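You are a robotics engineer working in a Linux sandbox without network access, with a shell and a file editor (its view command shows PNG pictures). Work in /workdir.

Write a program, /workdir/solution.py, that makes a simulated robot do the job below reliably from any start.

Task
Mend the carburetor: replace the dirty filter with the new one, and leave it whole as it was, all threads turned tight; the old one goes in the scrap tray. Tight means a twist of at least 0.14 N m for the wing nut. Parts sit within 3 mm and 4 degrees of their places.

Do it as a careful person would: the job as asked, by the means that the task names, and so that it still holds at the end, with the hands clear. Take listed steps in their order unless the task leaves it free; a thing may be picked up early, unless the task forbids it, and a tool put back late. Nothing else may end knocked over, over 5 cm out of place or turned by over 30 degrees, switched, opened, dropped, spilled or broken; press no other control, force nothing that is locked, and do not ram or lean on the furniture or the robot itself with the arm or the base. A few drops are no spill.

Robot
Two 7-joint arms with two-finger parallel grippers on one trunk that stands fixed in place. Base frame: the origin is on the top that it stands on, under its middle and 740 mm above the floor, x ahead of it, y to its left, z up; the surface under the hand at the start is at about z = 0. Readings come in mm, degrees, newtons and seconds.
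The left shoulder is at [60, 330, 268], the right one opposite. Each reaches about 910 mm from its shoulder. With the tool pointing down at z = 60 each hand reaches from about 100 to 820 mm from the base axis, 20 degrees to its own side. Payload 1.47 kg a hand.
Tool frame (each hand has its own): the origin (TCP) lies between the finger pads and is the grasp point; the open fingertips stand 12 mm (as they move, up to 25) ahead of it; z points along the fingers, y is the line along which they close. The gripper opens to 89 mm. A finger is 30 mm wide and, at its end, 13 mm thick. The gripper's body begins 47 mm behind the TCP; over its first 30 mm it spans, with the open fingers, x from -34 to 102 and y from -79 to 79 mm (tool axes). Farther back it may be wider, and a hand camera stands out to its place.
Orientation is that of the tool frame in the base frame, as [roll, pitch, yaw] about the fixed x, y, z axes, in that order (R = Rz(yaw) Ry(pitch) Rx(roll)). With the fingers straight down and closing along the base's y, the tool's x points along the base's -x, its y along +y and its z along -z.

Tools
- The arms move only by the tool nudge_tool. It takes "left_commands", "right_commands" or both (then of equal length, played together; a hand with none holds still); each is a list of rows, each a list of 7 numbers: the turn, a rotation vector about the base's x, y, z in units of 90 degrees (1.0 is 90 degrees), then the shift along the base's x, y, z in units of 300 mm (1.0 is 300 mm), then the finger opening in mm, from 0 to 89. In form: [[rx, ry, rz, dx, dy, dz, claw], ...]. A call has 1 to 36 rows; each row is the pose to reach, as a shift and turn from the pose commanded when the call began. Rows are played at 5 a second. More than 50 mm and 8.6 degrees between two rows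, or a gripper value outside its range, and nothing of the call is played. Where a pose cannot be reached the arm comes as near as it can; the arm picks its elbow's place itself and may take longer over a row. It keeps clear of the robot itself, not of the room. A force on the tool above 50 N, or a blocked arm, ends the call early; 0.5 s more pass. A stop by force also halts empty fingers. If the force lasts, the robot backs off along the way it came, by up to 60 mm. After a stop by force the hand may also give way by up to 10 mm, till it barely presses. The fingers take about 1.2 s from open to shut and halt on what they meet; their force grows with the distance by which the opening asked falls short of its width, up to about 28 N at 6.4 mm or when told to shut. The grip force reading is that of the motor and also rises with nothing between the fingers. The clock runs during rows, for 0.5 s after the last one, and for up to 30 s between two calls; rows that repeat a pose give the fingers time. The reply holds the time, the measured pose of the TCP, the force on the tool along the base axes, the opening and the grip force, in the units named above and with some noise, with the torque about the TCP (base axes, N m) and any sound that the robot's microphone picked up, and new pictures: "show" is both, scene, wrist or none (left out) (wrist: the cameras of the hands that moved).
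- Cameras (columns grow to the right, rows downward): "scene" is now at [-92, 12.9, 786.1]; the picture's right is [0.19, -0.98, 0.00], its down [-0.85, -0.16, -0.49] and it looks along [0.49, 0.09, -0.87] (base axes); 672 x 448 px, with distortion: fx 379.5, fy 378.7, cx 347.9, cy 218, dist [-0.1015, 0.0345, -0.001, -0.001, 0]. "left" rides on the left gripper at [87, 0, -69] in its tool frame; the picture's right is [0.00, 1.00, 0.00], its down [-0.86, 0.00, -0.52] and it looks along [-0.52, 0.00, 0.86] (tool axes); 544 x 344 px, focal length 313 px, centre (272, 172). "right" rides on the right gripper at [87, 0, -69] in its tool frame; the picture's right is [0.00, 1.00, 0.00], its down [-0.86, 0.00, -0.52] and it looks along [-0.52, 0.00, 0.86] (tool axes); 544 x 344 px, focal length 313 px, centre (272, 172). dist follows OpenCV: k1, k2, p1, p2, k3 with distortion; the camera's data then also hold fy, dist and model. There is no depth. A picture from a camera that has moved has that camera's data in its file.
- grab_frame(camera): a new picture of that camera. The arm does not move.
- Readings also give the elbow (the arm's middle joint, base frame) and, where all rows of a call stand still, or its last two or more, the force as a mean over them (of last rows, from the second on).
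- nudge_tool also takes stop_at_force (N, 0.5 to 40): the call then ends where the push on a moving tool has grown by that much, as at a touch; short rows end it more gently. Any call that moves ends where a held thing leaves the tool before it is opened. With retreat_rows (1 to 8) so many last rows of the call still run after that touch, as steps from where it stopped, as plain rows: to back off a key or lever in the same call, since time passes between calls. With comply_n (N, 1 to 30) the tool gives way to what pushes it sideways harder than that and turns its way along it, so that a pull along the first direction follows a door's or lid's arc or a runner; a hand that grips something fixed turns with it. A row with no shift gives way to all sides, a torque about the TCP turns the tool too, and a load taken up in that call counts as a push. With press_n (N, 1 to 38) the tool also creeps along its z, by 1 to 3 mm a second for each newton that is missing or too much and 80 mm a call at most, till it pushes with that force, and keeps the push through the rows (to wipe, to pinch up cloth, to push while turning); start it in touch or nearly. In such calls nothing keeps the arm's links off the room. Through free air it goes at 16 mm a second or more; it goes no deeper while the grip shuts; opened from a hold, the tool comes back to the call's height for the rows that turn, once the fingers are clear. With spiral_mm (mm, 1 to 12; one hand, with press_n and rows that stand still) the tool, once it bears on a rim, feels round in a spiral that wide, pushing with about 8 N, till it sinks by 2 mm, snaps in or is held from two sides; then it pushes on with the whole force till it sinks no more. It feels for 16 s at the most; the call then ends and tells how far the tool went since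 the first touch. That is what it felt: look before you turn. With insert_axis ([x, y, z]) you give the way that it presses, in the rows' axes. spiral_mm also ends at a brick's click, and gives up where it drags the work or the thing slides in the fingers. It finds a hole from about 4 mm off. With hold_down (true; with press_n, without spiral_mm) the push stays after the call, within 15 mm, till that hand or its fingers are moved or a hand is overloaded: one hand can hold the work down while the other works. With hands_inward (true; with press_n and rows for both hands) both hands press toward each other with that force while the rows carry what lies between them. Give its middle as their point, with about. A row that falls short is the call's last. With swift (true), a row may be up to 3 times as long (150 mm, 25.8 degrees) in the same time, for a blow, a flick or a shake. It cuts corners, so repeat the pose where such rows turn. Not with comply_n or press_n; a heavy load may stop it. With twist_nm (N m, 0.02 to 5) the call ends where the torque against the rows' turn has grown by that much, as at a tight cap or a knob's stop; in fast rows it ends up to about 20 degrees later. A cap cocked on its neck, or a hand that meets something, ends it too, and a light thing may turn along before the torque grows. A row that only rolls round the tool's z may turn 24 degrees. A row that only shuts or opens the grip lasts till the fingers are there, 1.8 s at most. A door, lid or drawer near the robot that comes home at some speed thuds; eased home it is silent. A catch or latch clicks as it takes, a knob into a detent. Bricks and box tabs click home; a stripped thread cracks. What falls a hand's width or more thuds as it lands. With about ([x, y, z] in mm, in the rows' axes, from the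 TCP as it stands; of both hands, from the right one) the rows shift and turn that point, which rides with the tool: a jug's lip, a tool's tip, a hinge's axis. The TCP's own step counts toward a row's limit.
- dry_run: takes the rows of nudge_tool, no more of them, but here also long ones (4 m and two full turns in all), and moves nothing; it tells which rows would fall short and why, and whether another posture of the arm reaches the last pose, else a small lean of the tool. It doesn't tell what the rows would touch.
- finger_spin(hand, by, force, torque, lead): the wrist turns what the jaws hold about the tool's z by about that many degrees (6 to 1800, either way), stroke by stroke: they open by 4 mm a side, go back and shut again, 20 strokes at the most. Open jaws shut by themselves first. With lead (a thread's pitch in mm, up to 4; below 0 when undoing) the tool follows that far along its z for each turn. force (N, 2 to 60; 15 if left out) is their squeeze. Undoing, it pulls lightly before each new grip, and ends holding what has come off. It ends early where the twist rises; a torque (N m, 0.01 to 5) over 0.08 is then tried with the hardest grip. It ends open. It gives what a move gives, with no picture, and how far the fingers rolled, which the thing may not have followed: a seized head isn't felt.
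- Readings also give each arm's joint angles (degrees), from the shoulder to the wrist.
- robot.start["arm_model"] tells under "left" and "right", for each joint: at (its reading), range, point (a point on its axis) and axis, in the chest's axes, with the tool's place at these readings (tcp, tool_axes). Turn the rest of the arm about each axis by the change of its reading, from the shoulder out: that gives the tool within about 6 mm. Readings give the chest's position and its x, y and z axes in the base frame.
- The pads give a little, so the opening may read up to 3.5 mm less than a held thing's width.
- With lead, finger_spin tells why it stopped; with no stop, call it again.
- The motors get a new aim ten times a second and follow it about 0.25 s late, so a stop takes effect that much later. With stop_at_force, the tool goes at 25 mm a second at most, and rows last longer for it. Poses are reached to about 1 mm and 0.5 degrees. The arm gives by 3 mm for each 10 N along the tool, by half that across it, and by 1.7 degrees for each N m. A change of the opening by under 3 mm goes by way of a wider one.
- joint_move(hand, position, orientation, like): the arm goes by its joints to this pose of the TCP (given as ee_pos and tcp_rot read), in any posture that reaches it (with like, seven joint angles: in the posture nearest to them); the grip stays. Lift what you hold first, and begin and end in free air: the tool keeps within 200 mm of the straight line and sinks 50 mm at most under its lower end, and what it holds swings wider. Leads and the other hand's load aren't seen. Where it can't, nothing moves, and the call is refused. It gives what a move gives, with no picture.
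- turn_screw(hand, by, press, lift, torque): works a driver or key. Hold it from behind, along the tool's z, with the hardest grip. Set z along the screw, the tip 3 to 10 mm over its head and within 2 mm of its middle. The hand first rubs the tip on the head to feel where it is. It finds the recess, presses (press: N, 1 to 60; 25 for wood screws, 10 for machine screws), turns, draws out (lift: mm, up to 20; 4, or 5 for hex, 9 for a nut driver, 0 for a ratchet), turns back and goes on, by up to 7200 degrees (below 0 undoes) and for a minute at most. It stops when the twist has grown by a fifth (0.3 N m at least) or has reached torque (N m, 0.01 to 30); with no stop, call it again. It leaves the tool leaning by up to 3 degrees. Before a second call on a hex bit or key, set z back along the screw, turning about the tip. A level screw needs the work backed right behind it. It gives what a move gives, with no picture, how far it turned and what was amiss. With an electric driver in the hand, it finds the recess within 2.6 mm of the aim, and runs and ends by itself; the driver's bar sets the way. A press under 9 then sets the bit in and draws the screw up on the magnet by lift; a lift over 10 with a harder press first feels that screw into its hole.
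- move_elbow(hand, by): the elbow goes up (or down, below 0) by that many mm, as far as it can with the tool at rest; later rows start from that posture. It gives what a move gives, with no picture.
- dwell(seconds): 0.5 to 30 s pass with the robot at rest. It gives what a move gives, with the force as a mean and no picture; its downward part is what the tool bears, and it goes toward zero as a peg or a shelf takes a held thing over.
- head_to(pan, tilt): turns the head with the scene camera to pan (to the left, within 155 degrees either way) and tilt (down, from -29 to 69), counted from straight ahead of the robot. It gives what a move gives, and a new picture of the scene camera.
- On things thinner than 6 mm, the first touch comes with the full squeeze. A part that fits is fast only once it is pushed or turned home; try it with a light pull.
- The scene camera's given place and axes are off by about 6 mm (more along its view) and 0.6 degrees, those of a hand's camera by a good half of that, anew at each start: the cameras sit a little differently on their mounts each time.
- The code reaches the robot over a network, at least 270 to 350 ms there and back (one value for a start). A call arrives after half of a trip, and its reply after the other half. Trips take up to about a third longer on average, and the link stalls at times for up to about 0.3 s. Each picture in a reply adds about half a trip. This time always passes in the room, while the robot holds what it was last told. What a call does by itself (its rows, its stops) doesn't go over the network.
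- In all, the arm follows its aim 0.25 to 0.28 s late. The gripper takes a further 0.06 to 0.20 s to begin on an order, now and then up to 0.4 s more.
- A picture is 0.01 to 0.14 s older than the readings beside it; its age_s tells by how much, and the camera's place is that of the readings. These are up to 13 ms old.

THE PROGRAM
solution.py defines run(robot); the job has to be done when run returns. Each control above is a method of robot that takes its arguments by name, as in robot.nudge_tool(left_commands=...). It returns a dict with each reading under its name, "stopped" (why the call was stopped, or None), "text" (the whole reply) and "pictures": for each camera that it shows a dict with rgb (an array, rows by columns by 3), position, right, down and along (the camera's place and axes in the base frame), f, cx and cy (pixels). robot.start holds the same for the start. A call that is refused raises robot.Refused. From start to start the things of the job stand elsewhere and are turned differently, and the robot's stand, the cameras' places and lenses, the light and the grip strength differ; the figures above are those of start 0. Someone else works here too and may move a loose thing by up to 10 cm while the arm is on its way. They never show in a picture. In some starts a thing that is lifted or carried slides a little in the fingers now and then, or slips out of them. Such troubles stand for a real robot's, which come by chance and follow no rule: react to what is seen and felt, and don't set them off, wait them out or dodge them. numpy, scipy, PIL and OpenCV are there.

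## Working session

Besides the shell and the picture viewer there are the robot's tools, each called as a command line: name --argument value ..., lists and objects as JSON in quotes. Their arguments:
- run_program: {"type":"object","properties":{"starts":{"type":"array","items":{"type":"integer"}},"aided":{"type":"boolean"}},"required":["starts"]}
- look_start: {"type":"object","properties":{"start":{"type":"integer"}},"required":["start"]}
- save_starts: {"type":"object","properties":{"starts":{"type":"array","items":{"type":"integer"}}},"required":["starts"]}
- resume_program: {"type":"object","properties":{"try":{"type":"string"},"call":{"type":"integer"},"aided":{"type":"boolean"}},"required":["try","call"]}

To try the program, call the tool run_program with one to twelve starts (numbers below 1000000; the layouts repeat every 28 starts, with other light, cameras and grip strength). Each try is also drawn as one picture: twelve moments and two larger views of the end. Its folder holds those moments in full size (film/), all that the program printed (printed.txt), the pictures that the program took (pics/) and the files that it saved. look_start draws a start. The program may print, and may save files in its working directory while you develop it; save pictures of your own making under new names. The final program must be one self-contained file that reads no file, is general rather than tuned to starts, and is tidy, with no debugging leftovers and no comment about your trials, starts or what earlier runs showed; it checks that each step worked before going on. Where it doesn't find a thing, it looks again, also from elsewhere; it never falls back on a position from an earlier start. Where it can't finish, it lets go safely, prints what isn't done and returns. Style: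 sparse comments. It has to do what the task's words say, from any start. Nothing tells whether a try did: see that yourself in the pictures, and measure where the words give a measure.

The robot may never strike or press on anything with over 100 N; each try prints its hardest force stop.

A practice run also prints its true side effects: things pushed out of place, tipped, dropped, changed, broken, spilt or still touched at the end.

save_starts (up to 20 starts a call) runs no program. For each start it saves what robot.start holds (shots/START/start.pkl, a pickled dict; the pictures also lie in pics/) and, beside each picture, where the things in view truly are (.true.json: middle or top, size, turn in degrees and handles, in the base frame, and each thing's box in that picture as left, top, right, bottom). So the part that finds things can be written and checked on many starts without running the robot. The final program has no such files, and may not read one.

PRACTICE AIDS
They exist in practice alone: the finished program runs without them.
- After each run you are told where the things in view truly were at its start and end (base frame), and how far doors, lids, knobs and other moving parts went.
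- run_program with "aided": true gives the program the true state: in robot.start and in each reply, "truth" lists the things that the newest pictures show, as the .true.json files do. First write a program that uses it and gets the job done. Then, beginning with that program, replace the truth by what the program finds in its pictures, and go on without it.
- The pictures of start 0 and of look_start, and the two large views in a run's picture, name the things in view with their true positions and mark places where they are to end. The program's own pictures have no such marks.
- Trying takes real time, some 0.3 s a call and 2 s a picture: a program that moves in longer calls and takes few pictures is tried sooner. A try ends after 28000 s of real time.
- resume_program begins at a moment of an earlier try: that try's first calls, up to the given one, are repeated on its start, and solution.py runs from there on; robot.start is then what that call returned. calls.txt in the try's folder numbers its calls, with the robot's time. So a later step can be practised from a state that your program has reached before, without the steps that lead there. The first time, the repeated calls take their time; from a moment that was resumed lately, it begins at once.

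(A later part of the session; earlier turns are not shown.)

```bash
        """A place on the bare bench, on the right arm's side of the carburetor."""
        points = grid(self.stud, 600, 5)
        side = round(math.sqrt(len(points)))
        green = self.scene().sample(self.scene_view.tone('green'), points.reshape(side, side, 3))
        bare = (cv2.medianBlur(green, 3) > 0.5) & (self.clearance(points, part) > 0).reshape(side, side)
        room = 5 * cv2.distanceTransform(bare.astype(np.uint8), cv2.DIST_L2, 5).ravel() - part.radius
        away, reach = norm(points - self.stud), norm((points - self.right.shoulder) * FLAT)
        fits = (room > 15) & (away > 215) & (reach > 260) & (reach < 560) & (points[:, 1] < self.stud[1])
        if not fits.any():
            raise Stuck(f'no room on the bench for the {part.name}')
        merit = np.minimum(room, 60) + np.minimum(reach, 340) - 0.15 * away
        return points[np.where(fits, merit, -np.inf).argmax()]

    # ---- finding things

    def scene(self):
        self.scene_view = View(self.robot.grab_frame(camera='scene')['pictures']['scene'])
        return self.scene_view

    def overviews(self):
        """Pictures of the bench from the head, turned another way each time."""
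        self.left.park()
        self.right.park()
        yield self.scene()
        for pan in (-35, 35, 0):
            yield View(self.robot.head_to(pan=pan, tilt=62)['pictures']['scene'])

    def level_fits(self, views, part, around, reach, heights, tries=3):
        centres = np.vstack([grid(around * FLAT + z * UP, reach, 10) for z in heights])
        if part is self.tray:
            return locate(views, part, np.repeat(centres, 3, 0), rz(RNG.uniform(0, 90, 3 * len(centres))),
                          freedom(8 * LEVEL[:2], [8 * UP]), tries)
        return locate(views, part, centres, rz(heading(part.turn[:, 0])), freedom(8 * LEVEL[:2]), tries)

    def tilted_fits(self, views, part, around, reach, count=60000):
        tilt = RNG.uniform(0, 1, count) ** 1.5 * 90
        turns = turned(tilt[:, None] * unit(RNG.uniform(0, 360, count))) @ rz(heading(part.turn[:, 0]))
        middle = around * FLAT + RNG.uniform(-reach, reach, (count, 3)) * FLAT
        base = np.where(norm(middle - self.stud) < 130, RNG.uniform(0, STUD_TOP, count), RNG.uniform(0, 15, count))
        middle[:, 2] = base + part.radius * np.sin(np.radians(tilt)) + part.height / 2 * turns[:, 2, 2]
        centres = middle - part.height / 2 * turns[:, :, 2]
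        return locate(views, part, centres, turns, freedom(8 * LEVEL, 8 * turns_free(LEVEL)), 6)

    def nut_fits(self, views, around, reach, count=20000):
        """The nut is tried, standing and lying, wherever the picture is busy."""
        view = views[0]
        points = grid(around * FLAT, reach, 4)
        points = np.vstack([points, points + np.outer(self.ground(points, self.nut), UP)])
        blur = round(6 * view.focal[0] / norm(around - view.eye), 1)
        busy = cv2.GaussianBlur(norm(view.field('any', 0.7)), (0, 0), blur) - norm(view.field('any', blur))
        chance = view.sample(busy, (points + 8 * UP).reshape(-1, round(math.sqrt(len(points) / 2)), 3)).ravel()
        chance = chance.clip(0).astype(float) ** 3 * (points[:, 2] < 200) + 1e-12
        middle = points[RNG.choice(len(points), count, p=chance / chance.sum())] + RNG.normal(0, 2, (count, 3)) * FLAT
        tilt, roll, lift = np.array([(0, 0, 0), (0, 0, 0), (120, 0, 11.3), (90, 16, 7.3), (90, -16, 7.3)])[
            RNG.integers(0, 5, count)].T
        turns = rz(RNG.uniform(0, 360, count)) @ turned(np.outer(tilt, LEVEL[0])) @ rz(roll)
        centres = middle + np.outer(lift, UP) - 8 * turns[:, :, 2] * FLAT
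        return locate(views, self.nut, centres, turns, freedom(3 * LEVEL[:2], [10 * UP]), 8)

    def search(self, views, part, around, reach):
        if part is self.nut:
            return self.nut_fits(views, around, reach)
        heights = {self.tray: [0], self.lid: [0, LID_SEAT]}.get(part, [0, PAN])
        fits = self.level_fits(views, part, around, reach, heights)
        if part is not self.tray and not fits[0].good(0.8):
            fits += self.tilted_fits(views, part, around, reach)
        return sorted(fits, key=lambda fit: -fit.score)

    def guesses(self, part):
        if part.pos is not None:
            yield part.pos * FLAT + self.ground(part.pos[None], part) * UP
        for view in self.overviews():
            yield from (fit.pos for fit in self.search([view], part, self.stud, 450)[:2] if fit.good(0.45))
        yield from sorted(grid(self.stud, 340, 170), key=lambda p: norm(p - self.stud))

    def hover(self, hand, target, avoid=()):
        """Take a picture of this place from above, at a yaw unlike those to avoid."""
        options = []
        for yaw in range(0, 360, 15):
            axes = attitude(yaw, NONE)
            pos = target * FLAT + (0.45 * (TRAVEL + 69 - target[2]) - 87) * axes[:, 0] + TRAVEL * UP
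            sight = np.linspace(target + 60 * UP, pos + axes @ [87, 0, -69], 20)
            cost = self.cost(hand, pos, axes, 80, None) + 10 * (self.clearance(sight, None) < 15).sum()
            options.append((cost + sum(3 * max(0, 80 - abs(near(yaw - a, 0))) for a in avoid), pos, axes))
        cost, pos, axes = min(options, key=lambda option: option[0])
        if cost > 1000:
            return None
        hand.claw = 80
        hand.travel(pos, axes)
        return hand.look()

    def find(self, hand, part):
        for guess in self.guesses(part):
            part.pos, yaws, views = None, [], []
            for _ in range(3):
                view = self.hover(hand, guess, yaws)
                if view is None:
                    break
                views.insert(0, view)
                fit = self.search(views, part, guess, 150)[0]
                if not fit.good(0.45, 0.25):
                    break
                if norm((fit.pos - guess) * FLAT) > 60:
                    guess, views = fit.pos, []
                elif self.settle(views, part, fit):
                    return
                else:
                    guess = fit.pos
                    yaws.append(hand.yaw)
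        raise Stuck(f'the {part.name} is not to be found')

    def settle(self, views, part, fit):
        """Accept a fit: one view will do for a thing that stands level, a tilted one takes two."""
        standing = fit.turn[2, 2] > 0.9999 and fit.good(0.7)
        if part is not self.tray and not (part is self.nut and standing and fit.pos[2] < 5):
            turns = 2 * (LEVEL if part is self.nut else turns_free(fit.turn))
            loose = locate(views, part, fit.pos, fit.turn, freedom(2 * LEVEL, turns))[0]
            if not (standing and fit.pos[2] < 5 and loose.turn[2, 2] > 0.999 and loose.pos[2] < 2.5):
                fit = loose
        if not fit.good() or (len(views) < 2 and fit.turn[2, 2] < 0.997):
            return False
        part.pos, part.turn = fit.pos, fit.turn
        return True

    def track(self, hand, part, hidden=()):
        """Follow a part that may have been pushed along the bench. Tells how far it is from where it was."""
        free = freedom(3 * LEVEL[:2], [5 * UP] if part in (self.nut, self.tray) else [])
        fit = locate([hand.look(hidden)], part, grid(part.pos, 40, 3), part.turn, free, 2)[0]
        if not fit.good(seen=0.15):
            raise Slipped(f'the {part.name} is no longer there')
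        moved = norm(fit.pos - part.pos)
        part.pos, part.turn = fit.pos, fit.turn
        return moved

    def check_hold(self, hand):
        """Measure how the part sits between the pads."""
        part, (x, y, z) = hand.held, hand.axes.T
        if hand.width < 8:
            raise Slipped(f'the {part.name} slipped out')
        view = hand.look()
        turns = [6 * y, 6 * z] if part is self.nut else [2 * y]
        seeds = grid(part.pos, 20, 1.5, x, z)
        fit = locate([view], part, seeds, part.turn, freedom([1.5 * x, y, 1.5 * z], turns), 3)[0]
        if not fit.good(0.5, 0.15):
            raise Slipped(f'the {part.name} sits badly in the hand')
        part.pos, part.turn = fit.pos, fit.turn
        hand.hold(part)

    def calibrate(self, hand, part, poses, known):
        """Find how the hand's camera sits on its mount from views of a part on the stud, and the stud if unknown."""
        views, seen = [], []
        for yaw, height in poses:
            hand.travel(self.stud - 10 * unit(yaw) + height * UP, attitude(yaw, NONE))
            view = hand.look()
            fit = locate([view], part, grid(part.pos, 40, 4), LEVEL, freedom(4 * LEVEL), 2)[0]
            if not fit.good():
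                return None
            if not known:
                self.stud = fit.pos * FLAT
                part.pos = self.stud + part.pos[2] * UP
            views.append(view)
            seen.append(view.axes @ (fit.pos - view.eye))

        def errors(x):
            stud = part.pos + np.r_[x[6:], 0]
            rows = [x / [4, 4, 4, 0.3, 0.3, 0.3, *[0.1 if known else 10] * 2]]
            for view, spot in zip(views, seen):
                view.remount(x[:6])
                rows.append((view.axes @ (stud - view.eye) - spot) / [0.25, 0.25, 0.5])
            return np.concatenate(rows)

        x = least_squares(errors, np.zeros(8), loss='soft_l1').x
        if np.abs(errors(x)).max() > 8:
            return None
        hand.mount = x[:6]
        if not known:
            self.stud = self.stud + np.r_[x[6:], 0]
        return views

    def survey(self):
        hand = self.right
        for view in self.overviews():
            fit = self.level_fits([view], self.lid, np.array([300, 0, 0]), 500, [LID_SEAT])[0]
            if not fit.good() or hand.elbow(fit.pos, DOWN) > 200:
                continue
            self.lid.pos, self.stud = fit.pos, fit.pos * FLAT
            for part in (self.new, self.tray):
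                fit = self.level_fits([view], part, self.stud, 450, [0])[0]
                if fit.good():
                    part.pos, part.turn = fit.pos, fit.turn
            mid = hand.mid_yaw(self.stud)
            poses = [(mid + 125, 310), (mid + 35, 245), (mid - 55, 300), (mid - 145, 245)]
            views = self.calibrate(hand, self.lid, poses, False)
            if views and self.nut_on_stud(views, NUT_SEAT):
                self.lid.pos, self.old.pos = self.stud + LID_SEAT * UP, self.stud + PAN * UP
                return
            hand.park()
        raise Stuck('the carburetor and its wing nut are not to be found')

    # ---- picking and placing

    def pick(self, hand, part):
        def placed(grip):
            return part.pos + part.turn @ grip[0], part.turn @ grip[1]

        for _ in range(4):
            cost, grip = min(((self.cost(hand, *placed(g), part.opening, part), g) for g in part.grips),
                             key=lambda option: option[0])
            if cost == math.inf:
                raise Stuck(f'the {part.name} is out of reach')
            pos, axes = placed(grip)
            hand.claw = part.opening
            hand.travel(pos - 55 * axes[:, 2], axes)
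            if self.track(hand, part) < 4:
                break
        else:
            raise Slipped(f'the {part.name} does not keep still')
        pos, axes = placed(grip)
        hand.travel(pos - 40 * axes[:, 2], axes)
        if hand.touch(pos, 6):
            raise Slipped(f'the fingers met something above the {part.name}')
        hand.grip(0)
        if abs(hand.width - grip[2]) > 4:
            raise Slipped(f'missed the {part.name}')
        part.pos = part.pos + hand.axes[:, 1] * ((hand.pos - pos) @ hand.axes[:, 1])
        hand.hold(part)
        hand.go(hand.aim + 15 * part.turn[:, 2] if part.tilt < 45 else hand.aim + 15 * UP, step=5)

    def over(self, hand, goal, yaw):
        """The hand's pose that stands the held part level at the goal."""
        axes = attitude(yaw, NONE)
        tilt = lean_of((axes @ hand.twist)[:, 2])
        if norm(tilt) > 2.5:
            axes = turned(-tilt) @ axes
        return goal - axes @ hand.offset, axes

    def carry(self, hand, goal, above, yaw=None):
        """Bring the held part to a height above the goal. Tells the yaw it is held at."""
        part = hand.held
        if yaw is None:
            def cost(a):
                pos, axes = self.over(hand, goal, a)
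                as_it_was = abs(heading((axes @ hand.twist)[:, 0])) if part is self.lid else 0
                return self.cost(hand, pos + 2 * UP, axes, hand.width + 20, part) + as_it_was
            yaw = min(hand.yaw + np.arange(-180, 180, 15), key=cost)
            if cost(yaw) == math.inf:
                raise Slipped(f'no room to set the {part.name} down')
        pos, axes = self.over(hand, goal, yaw)
        hand.travel(pos * FLAT + TRAVEL * UP, axes)
        self.check_hold(hand)
        if above is not None:
            hand.travel(*self.over(hand, goal + above * UP, yaw))
        return yaw

    def lower(self, hand, goal, yaw, force=4):
        """Set the held part down by feel. Tells how far above the goal it touched."""
        pos, axes = self.over(hand, goal, yaw)
        hand.travel(pos * FLAT + hand.aim[2] * UP, axes)
        if not (hand.aim[2] > pos[2] + 10 and hand.touch(pos + 7 * UP, force + 1)):
            if not hand.touch(pos - 8 * UP, force, 1.5):
                raise Slipped(f'the {hand.held.name} touched nothing')
        return hand.pos[2] - pos[2]

    def release(self, hand):
        hand.grip(max(hand.width + 22, 48 if hand.held is self.nut else 0))
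        hand.go(hand.aim - 45 * hand.axes[:, 2], step=20)

    def set_aside(self, hand):
        spot = self.free_spot(hand.held)
        if self.lower(hand, spot, self.carry(hand, spot, 55)) > 12:
            raise Slipped('the spot is taken')
        self.release(hand)

    def seat(self, hand, height, above):
        goal = self.stud + height * UP
        yaw = self.carry(hand, goal, above)
        self.check_hold(hand)
        self.lower(hand, goal, yaw, 5)
        self.release(hand)

    def scrap(self, hand):
        for _ in range(3):
            goal = self.tray.pos + TRAY_FLOOR * UP
            yaw = self.carry(hand, goal, None)
            rim = [np.vstack([circle(r, z)[[i - 1, i]] for r in (56, 84) for z in (-2, 52)]) for i in range(24)]
            if self.track(hand, self.tray, [self.old.pos + piece @ self.old.turn.T for piece in rim]) < 15:
                break
        hand.travel(*self.over(hand, goal + 45 * UP, yaw))
        self.lower(hand, goal, yaw)
        self.release(hand)

    def recover(self, hand):
        """After a mishap: put down what is still held, and lift the empty hand clear."""
        for _ in range(3):
            try:
                if hand.held:
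                    hand.grip(0)
                if hand.held and hand.width > 8:
                    hand.rise()
                    self.set_aside(hand)
                else:
                    hand.grip(min(89, max(hand.width + 22, 48)))
                hand.rise()
                return
            except Slipped:
                pass
        raise Stuck('the hand cannot get clear')

    def bring(self, hand, part, place, done):
        for _ in range(8):
            try:
                self.find(hand, part)
                if done(part):
                    return
                self.pick(hand, part)
                place(hand)
            except Slipped as mishap:
                print(f'Trying again: {mishap}.')
                self.recover(hand)
        raise Stuck(f'the {part.name} will not go to its place')

    def is_aside(self, part):
        return part.pos[2] < 12 and part.tilt < 5 and norm(part.pos - self.stud) > 110 + part.radius

    def is_scrapped(self, part):
        return np.abs((part.pos - self.tray.pos) @ self.tray.turn)[:2].max() < 40 and part.pos[2] < 10 and part.tilt < 5

    def is_seated(self, part, height):
        return norm(part.pos * FLAT - self.stud) < 2.3 and abs(part.pos[2] - height) < 1.8 and part.tilt < 2

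    # ---- the wing nut

    def nut_on_stud(self, views, height):
        yaws, heights = (a.ravel() for a in np.meshgrid(np.arange(0, 180, 3), height + np.arange(-2, 3)))
        fit = locate(views, self.nut, self.stud + np.outer(heights, UP), rz(yaws),
                     freedom([0.3 * LEVEL[0], 0.3 * LEVEL[1], UP], [2 * UP]))[0]
        if fit.good(0.45):
            self.nut.pos, self.nut.turn = fit.pos, fit.turn
        return fit.good(0.45)

    def grip_nut(self, way):
        """Take the nut by its hub, square to the wings, with room to turn it this way. Tells how much room."""
        hand, nut = self.right, self.nut
        mid = hand.mid_yaw(self.stud)
        yaw = near(heading(nut.turn[:, 0]), mid - 78 * way, 180)
        pos = self.stud + (nut.pos[2] + NUT_GRIP) * UP
        if norm(hand.aim - pos) > 8:
            hand.claw = nut.opening
            hand.travel(pos + 25 * UP, attitude(yaw, NONE))
            if hand.touch(pos, 6):
                raise Slipped('the fingers met the wing nut')
        else:
            hand.grip(nut.opening)
            hand.go(pos, yaw, NONE, swing=22)
        hand.grip(0)
        if not 12 < hand.width < 18:
            raise Slipped('missed the wing nut')
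        return 168 - way * (yaw - mid)

    def turn_nut(self, by, slack=0, **options):
        hand, nut = self.right, self.nut
        yaw, z = hand.yaw, nut.pos[2]
        stopped = hand.move(self.stud + (z + NUT_GRIP + by * PITCH / 360) * UP, yaw + by, **options)
        done = near(hand.yaw, yaw + by / 2) - yaw - slack
        nut.pos, nut.turn = self.stud + (z + done * PITCH / 360) * UP, rz(yaw + done)
        return stopped

    def nut_holds(self):
        hand = self.right
        start = hand.aim
        if not hand.touch(start + 8 * UP, 3.5, 1):
            return False
        hand.go(start)
        return True

    def undo_nut(self):
        hand, nut = self.right, self.nut
        for stroke in range(30):
            slack = 17 if stroke == 0 else 0        # a tight hub slips until the wings meet the pads
            if self.turn_nut(min(self.grip_nut(1), 180 + slack), slack, swing=20):
                raise Slipped('the wing nut did not turn')
            if nut.pos[2] > STUD_TOP - 3 and not self.nut_holds():
                nut.pos = hand.pos - NUT_GRIP * UP
                hand.hold(nut)
                return
        raise Slipped('the wing nut did not come off')

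    def start_thread(self):
        hand, nut = self.right, self.nut
        top, mid = self.stud + STUD_TOP * UP, hand.mid_yaw(self.stud)
        for _ in range(3):
            yaw = self.carry(hand, top, 8, mid + 120)
            self.check_hold(hand)
            if self.lower(hand, top, yaw, 3) > 4:
                raise Slipped('the wing nut touched too high')
            axis = hand.aim + attitude(hand.yaw, hand.lean) @ hand.offset
            hand.move(axis, hand.yaw - 270, rz(-270) @ hand.lean, pivot=hand.offset, press_n=3)
            if self.nut_holds():
                hand.grip(nut.opening)
                return
        raise Slipped('the thread does not catch')

    def tighten(self):
        for _ in range(30):
            near_seat = self.nut.pos[2] < NUT_SEAT + 1.3
            if not self.turn_nut(-min(self.grip_nut(-1), 180), swing=6 if near_seat else 15, twist_nm=0.15):
                continue
            if self.right.yaw - self.right.mid_yaw(self.stud) < -125:
                self.grip_nut(-1)
            if 'torque' in (self.turn_nut(-35, swing=1, twist_nm=0.3) or ''):
                return True
        return False

    def see_nut(self, height):
        """Let go of the nut and measure it on the stud."""
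        hand = self.right
        hand.grip(70)
        hand.go(self.stud + (height + 50) * UP, lean=NONE)
        view = hand.look()
        return view if self.nut_on_stud([view], height) else None

    def take_nut_off(self):
        hand, nut = self.right, self.nut
        for _ in range(4):
            try:
                self.undo_nut()
                self.set_aside(hand)
                break
            except Slipped as mishap:
                print(f'Trying again: {mishap}.')
                threaded = hand.held is None
                self.recover(hand)
                if not (threaded and self.see_nut(nut.pos[2])):
                    break
        self.bring(hand, nut, self.set_aside, self.is_aside)

    def put_nut_on(self):
        hand, nut = self.right, self.nut
        for _ in range(8):
            try:
                self.find(hand, nut)
                if nut.pos[2] < NUT_SEAT - 5 or norm(nut.pos * FLAT - self.stud) > 3:
                    self.pick(hand, nut)
                    self.start_thread()
                    if not self.see_nut(STUD_TOP - 2):
                        raise Slipped('the wing nut is not on the stud')
                tight = self.tighten()
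                if tight and self.see_nut(NUT_SEAT) and nut.pos[2] < NUT_SEAT + 1.5:
                    return
                self.take_nut_off()
            except Slipped as mishap:
                print(f'Trying again: {mishap}.')
                self.recover(hand)
        raise Stuck('the wing nut will not tighten on its seat')

    # ---- the steps

    def take_lid_off(self):
        self.bring(self.right, self.lid, self.set_aside, self.is_aside)

    def scrap_old_filter(self):
        hand = self.left
        self.right.park()
        self.find(hand, self.tray)
        mid = hand.mid_yaw(self.stud)
        self.calibrate(hand, self.old, [(mid - 90, 300), (mid - 30, TRAVEL)], True)
        self.bring(hand, self.old, self.scrap, self.is_scrapped)
        hand.park()

    def fit_new_filter(self):
        self.bring(self.right, self.new, lambda hand: self.seat(hand, PAN, 18), lambda part: self.is_seated(part, PAN))

    def put_lid_on(self):
        self.bring(self.right, self.lid, lambda hand: self.seat(hand, LID_SEAT, 45),
                   lambda part: self.is_seated(part, LID_SEAT))

    def stand_clear(self):
        for hand in (self.right, self.left):
            if hand.claw == 0:
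                self.recover(hand)
            hand.park()


def turns_free(turn):
    return turn.T[:2]


def run(robot):
    job = Job(robot)
    steps = [('find the carburetor', job.survey), ('take the wing nut off', job.take_nut_off),
             ('take the lid off', job.take_lid_off), ('scrap the dirty filter', job.scrap_old_filter),
             ('fit the new filter', job.fit_new_filter), ('put the lid on', job.put_lid_on),
             ('tighten the wing nut', job.put_nut_on)]
    try:
        while steps:
            steps[0][1]()
            steps.pop(0)
    except (Stuck, Slipped, robot.Refused) as reason:
        print(f'Stopped: {reason}. Not done: {", ".join(name for name, _ in steps)}.')
    try:
        job.stand_clear()
    except (Stuck, Slipped, robot.Refused) as reason:
        print(f'The hands are not clear: {reason}.')
E
cat > dev/debug.py <<'E'


# ======== practice overlay ========
import pickle, time, functools
np.set_printoptions(precision=1, suppress=True, linewidth=200)
DBG = dict(n=0, truth={}, t=0, last=None)
NAMES = {'lid': 'air cleaner top', 'scrap tray': 'air scrap'}
def true_pose(part):
    t = DBG['truth'].get(NAMES.get(part.name, part.name))
    if not t: return ''
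    if 'centre' not in t: return f"TRUE err {part.pos - np.array(t['top']) * FLAT}" if part.pos is not None else ''
    mid = part.pos + part.turn[:, 2] * part.height / 2 if part.pos is not None else NONE
    return f"TRUE {t['centre']} yaw {t['yaw']} tilt {t['tilt']} err {mid - t['centre']}"
class Spy:
    def __init__(s, robot): s._r = robot; s.start = robot.start; s.Refused = robot.Refused
    def __getattr__(s, name):
        fn = getattr(s._r, name)
        def call(**kw):
            r = fn(**kw)
            DBG['truth'] = {t['name']: t for t in r.get('truth') or []}
            if name in ('grab_frame', 'head_to'):
                cam = kw.get('camera', 'scene'); l = DBG['last'] or s.start
                d = dict(r['pictures'][cam], cam=cam, truth=r.get('truth'))
                if cam != 'scene':
                    h = getattr(DBG['job'], cam); d.update(p=h.pos, R=h.axes, width=h.width, mount=h.mount)
                pickle.dump(d, open(f"{DBG['n']:03d}_{cam}.pkl", 'wb')); print('  pic', DBG['n'], cam); DBG['n'] += 1
            else:
                DBG['last'] = r
                side = kw.get('hand') or ('left' if 'left_commands' in kw else 'right')
                rows = kw.get(side + '_commands', [])
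                opts = {k: v for k, v in kw.items() if not k.endswith('commands') and k not in ('hand', 'position', 'orientation', 'like')}
                j = np.round(r[side + '_joint angles']).astype(int)
                h = getattr(DBG['job'], side)
                ax = Rotation.from_euler('xyz', r[side + '_tcp_rot'], degrees=True).as_matrix(); yaw, lean = yaw_and_lean(ax, h.mid_yaw(np.array(r[side + '_ee_pos'])))
                print('  .', side[0], name[:5], len(rows), opts or '', r[side + '_ee_pos'], f'a{yaw:.0f} l{norm(lean):.0f} w', r[side + '_gripper_width'], 'F', np.array(r.get(side + '_mean force', r[side + '_force'])), 'Mz', r[side + '_moment'][2], 'j3', j[2], 'j7', j[6], 'el', round(r[side + '_elbow'][0]), 't', r['t'])
                if r[side + '_elbow'][0] < -90: print('  !! ELBOW', r[side + '_elbow'])
                std = ('t:', 'left_', 'right_', 'chest', 'head', 'right joints', 'left joints', 'pictures', 'stops so far', 'hardest press')
                for l in r['text'].split('\n'):
                    if not l.startswith(std): print('     >>', l[:170])
            return r
        return call
def _wrap(name):
    fn = getattr(Job, name)
    def w(self, *a, **k):
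        parts = [x for x in a if isinstance(x, Part)] or [x.held for x in a if isinstance(x, Hand) and x.held] or ([self.nut] if 'nut' in name else [])
        t0 = time.time()
        try: out = fn(self, *a, **k)
        except Exception as e:
            print(f'{name} RAISED {e!r}'); raise
        txt = ''
        if isinstance(out, list) and out and isinstance(out[0], Fit):
            txt = ' | '.join(f'{f.pos} t{norm(lean_of(f.turn[:, 2])):.0f} e{f.edges:.2f} c{f.colour:.2f} s{f.seen:.2f} sc{f.score:.2f}' for f in out[:3])
            print(' ', name, parts[0].name if parts else '', txt, f'{time.time() - t0:.1f}s'); return out
        if parts:
            p = parts[0]; f = DBG.get('fit')
            txt = f'{p.name} {p.pos} yaw {heading(p.turn[:, 0]):.0f} tilt {p.tilt:.1f} ' + (f'e{f.edges:.2f} c{f.colour:.2f} s{f.seen:.2f} ' if f else '') + true_pose(p)
        if name == 'check_hold': txt += f' off {a[0].offset}'
        if name == 'calibrate': txt = f'{a[0].side} mount {np.round(a[0].mount, 2).tolist()} stud {np.round(self.stud, 2).tolist()}'
        print(name, '' if out is None or isinstance(out, (list, View)) else np.round(out, 1), txt)
        return out
    setattr(Job, name, w)
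for _n in 'search find settle track check_hold calibrate nut_on_stud free_spot lower nut_holds tighten recover'.split(): _wrap(_n)
_locate = locate
def locate(*a, **k):
    out = _locate(*a, **k); DBG['fit'] = out[0]; return out
_init = Job.__init__
def _init2(self, robot): DBG['job'] = self; _init(self, robot)
Job.__init__ = _init2
_run = run
def run(robot): _run(Spy(robot))
E
cat > dev/build.sh <<'E'
#!/bin/bash
cd /workdir; cat dev/core.py dev/debug.py "$@" > solution.py; python -m py_compile solution.py
E
chmod +x dev/build.sh; dev/build.sh; grep -h "stopped in" runs/0{09,1}*/printed.txt | sed 's/row [0-9]*//; s/[0-9.]* N/X N/' | sort | uniq -c | sort -rn | cut -c1-260 | head -20
```

```text
     25      >> stopped in  (right hand): the force on the tool changed by as much as was asked; the commanded pose now lies on the row's line, as far along as the tool got
      7      >> stopped in  (right hand): the force on the tool passed its limit at X N (the readings are from after the stop); the commanded pose is now the measured one
      5      >> stopped in  (right hand): the torque grew by the amount asked; the commanded pose is now the measured one
      3      >> stopped in  (left hand): the force on the tool changed by as much as was asked; the commanded pose now lies on the row's line, as far along as the tool got
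      1 stopped in  (left hand): the arm was blocked (upper arm on something outside); the commanded pose is now the measured one
      1 r roll 90 0.6 {'twist_nm': 0.15} -> [300.1, 30.8, 206.7] [179.2, -0.3, -62.7] w 15.6 28.3 F [-0.4, -1.9, -0.2] M [-0.04, 0.0, -0.06] j7 116.2 stop stopped in  (right hand): the torque grew by the amount asked; the commanded pose is now the measured one
      1 r roll 180 0.6 {'twist_nm': 0.15} -> [300.1, 30.1, 206.7] [179.5, -0.3, -81.3] w 14.7 28.0 F [0.1, -2.3, 0.8] M [0.0, -0.02, -0.04] j7 134.4 stop stopped in  (right hand): the torque grew by the amount asked; the commanded pose is now the measured one 
      1 r roll -180 -0.6 {'twist_nm': 0.15} -> [300.3, 29.8, 201.5] [179.5, -0.3, -81.5] w 14.5 27.9 F [-1.3, 0.0, 0.0] M [0.03, 0.07, -0.15] j7 134.5 stop stopped in  (right hand): the torque grew by the amount asked; the commanded pose is now the measured on
      1 r go [304.0, 30.0, 200.0] {'stop_at_force': 4} -> [304.7, 30.4, 208.9] [-179.9, 0.1, 89.9] w 15.5 28.1 F [0.0, 0.4, 0.1] M [-0.02, 0.0, -0.04] j7 -36.3 stop stopped in  (right hand): the force on the tool changed by as much as was asked; the commanded 
      1 r go [303.0, 30.6, 209.8] {'stop_at_force': 5} -> [299.9, 29.2, 205.4] [-179.9, -0.1, -90.2] w 14.5 28.1 F [0.5, 0.6, -0.1] M [0.01, -0.02, 0.02] j7 143.0 stop stopped in  (right hand): the force on the tool changed by as much as was asked; the command
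      1 r go [303.0, 30.0, 200.0] {'stop_at_force': 4} -> [302.6, 31.2, 208.3] [-180.0, -0.1, 90.3] w 14.7 28.1 F [0.3, 0.6, 0.3] M [0.0, 0.01, -0.01] j7 -36.5 stop stopped in  (right hand): the force on the tool changed by as much as was asked; the commanded 
      1 r go [302.7, 30.9, 210.1] {'stop_at_force': 5} -> [300.1, 30.0, 206.3] [-179.9, -0.3, -90.0] w 15.6 27.6 F [-2.9, 0.6, -0.1] M [0.01, 0.03, -0.02] j7 143.2 stop stopped in  (right hand): the force on the tool changed by as much as was asked; the comman
      1 r go [302.6, 31.2, 210.7] {'stop_at_force': 5} -> [300.2, 30.8, 207.0] [179.8, -0.3, -90.0] w 14.4 28.0 F [0.2, -0.1, 0.4] M [0.03, -0.04, 0.0] j7 143.1 stop stopped in  (right hand): the force on the tool changed by as much as was asked; the commanded
      1 r go [302.0, 30.0, 200.0] {'stop_at_force': 4} -> [302.7, 30.9, 207.7] [-179.6, 0.0, 90.1] w 15.6 27.4 F [-0.5, 1.0, -0.2] M [0.01, 0.02, 0.01] j7 -36.5 stop stopped in  (right hand): the force on the tool changed by as much as was asked; the commanded
      1 r go [301.5, 30.0, 200.0] {'stop_at_force': 4} -> [303.0, 30.6, 207.4] [-179.7, 0.3, 90.4] w 15.6 27.9 F [0.8, 0.1, 0.5] M [0.01, -0.02, -0.02] j7 -36.6 stop stopped in  (right hand): the force on the tool changed by as much as was asked; the commanded
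      1 r go [301.0, 30.0, 200.0] {'stop_at_force': 4} -> [300.2, 30.5, 206.1] [-179.8, -0.1, 90.3] w 14.5 28.8 F [0.4, 0.9, 0.2] M [0.04, 0.02, 0.05] j7 -36.4 stop stopped in  (right hand): the force on the tool changed by as much as was asked; the commanded 
      1 r go [300.1, 31.0, 212.6] {'stop_at_force': 5} -> [300.3, 28.8, 209.4] [179.5, 0.0, -90.3] w 14.5 28.2 F [-3.0, 0.4, 1.6] M [-0.06, 0.07, -0.04] j7 142.4 stop stopped in  (right hand): the force on the tool changed by as much as was asked; the commande
      1 r go [300.0, 30.0, 200.0] {'stop_at_force': 4} -> [300.1, 31.0, 210.2] [179.9, -0.2, 89.8] w 14.5 27.9 F [-0.3, 2.3, -0.3] M [0.06, 0.04, -0.05] j7 -35.9 stop stopped in  (right hand): the force on the tool changed by as much as was asked; the commande
      1 r go [300.0, 30.0, 200.0] {'stop_at_force': 4} -> [299.8, 29.5, 204.2] [179.8, 0.1, 90.2] w 14.5 27.7 F [0.1, 0.2, -0.7] M [0.02, -0.01, -0.01] j7 -36.1 stop stopped in  (right hand): the force on the tool changed by as much as was asked; the commanded
      1 l go [300.0, 161.5, 109.2]  -> [299.9, 160.8, 169.6] [-8.2, -79.4, 97.2] w 88.3 0.1 F [0.3, -0.2, -0.4] M [0.0, 0.01, 0.0] j7 -151.0 stop stopped in  (left hand): the arm was blocked (hand on something outside); the commanded pose is now the measured o
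```

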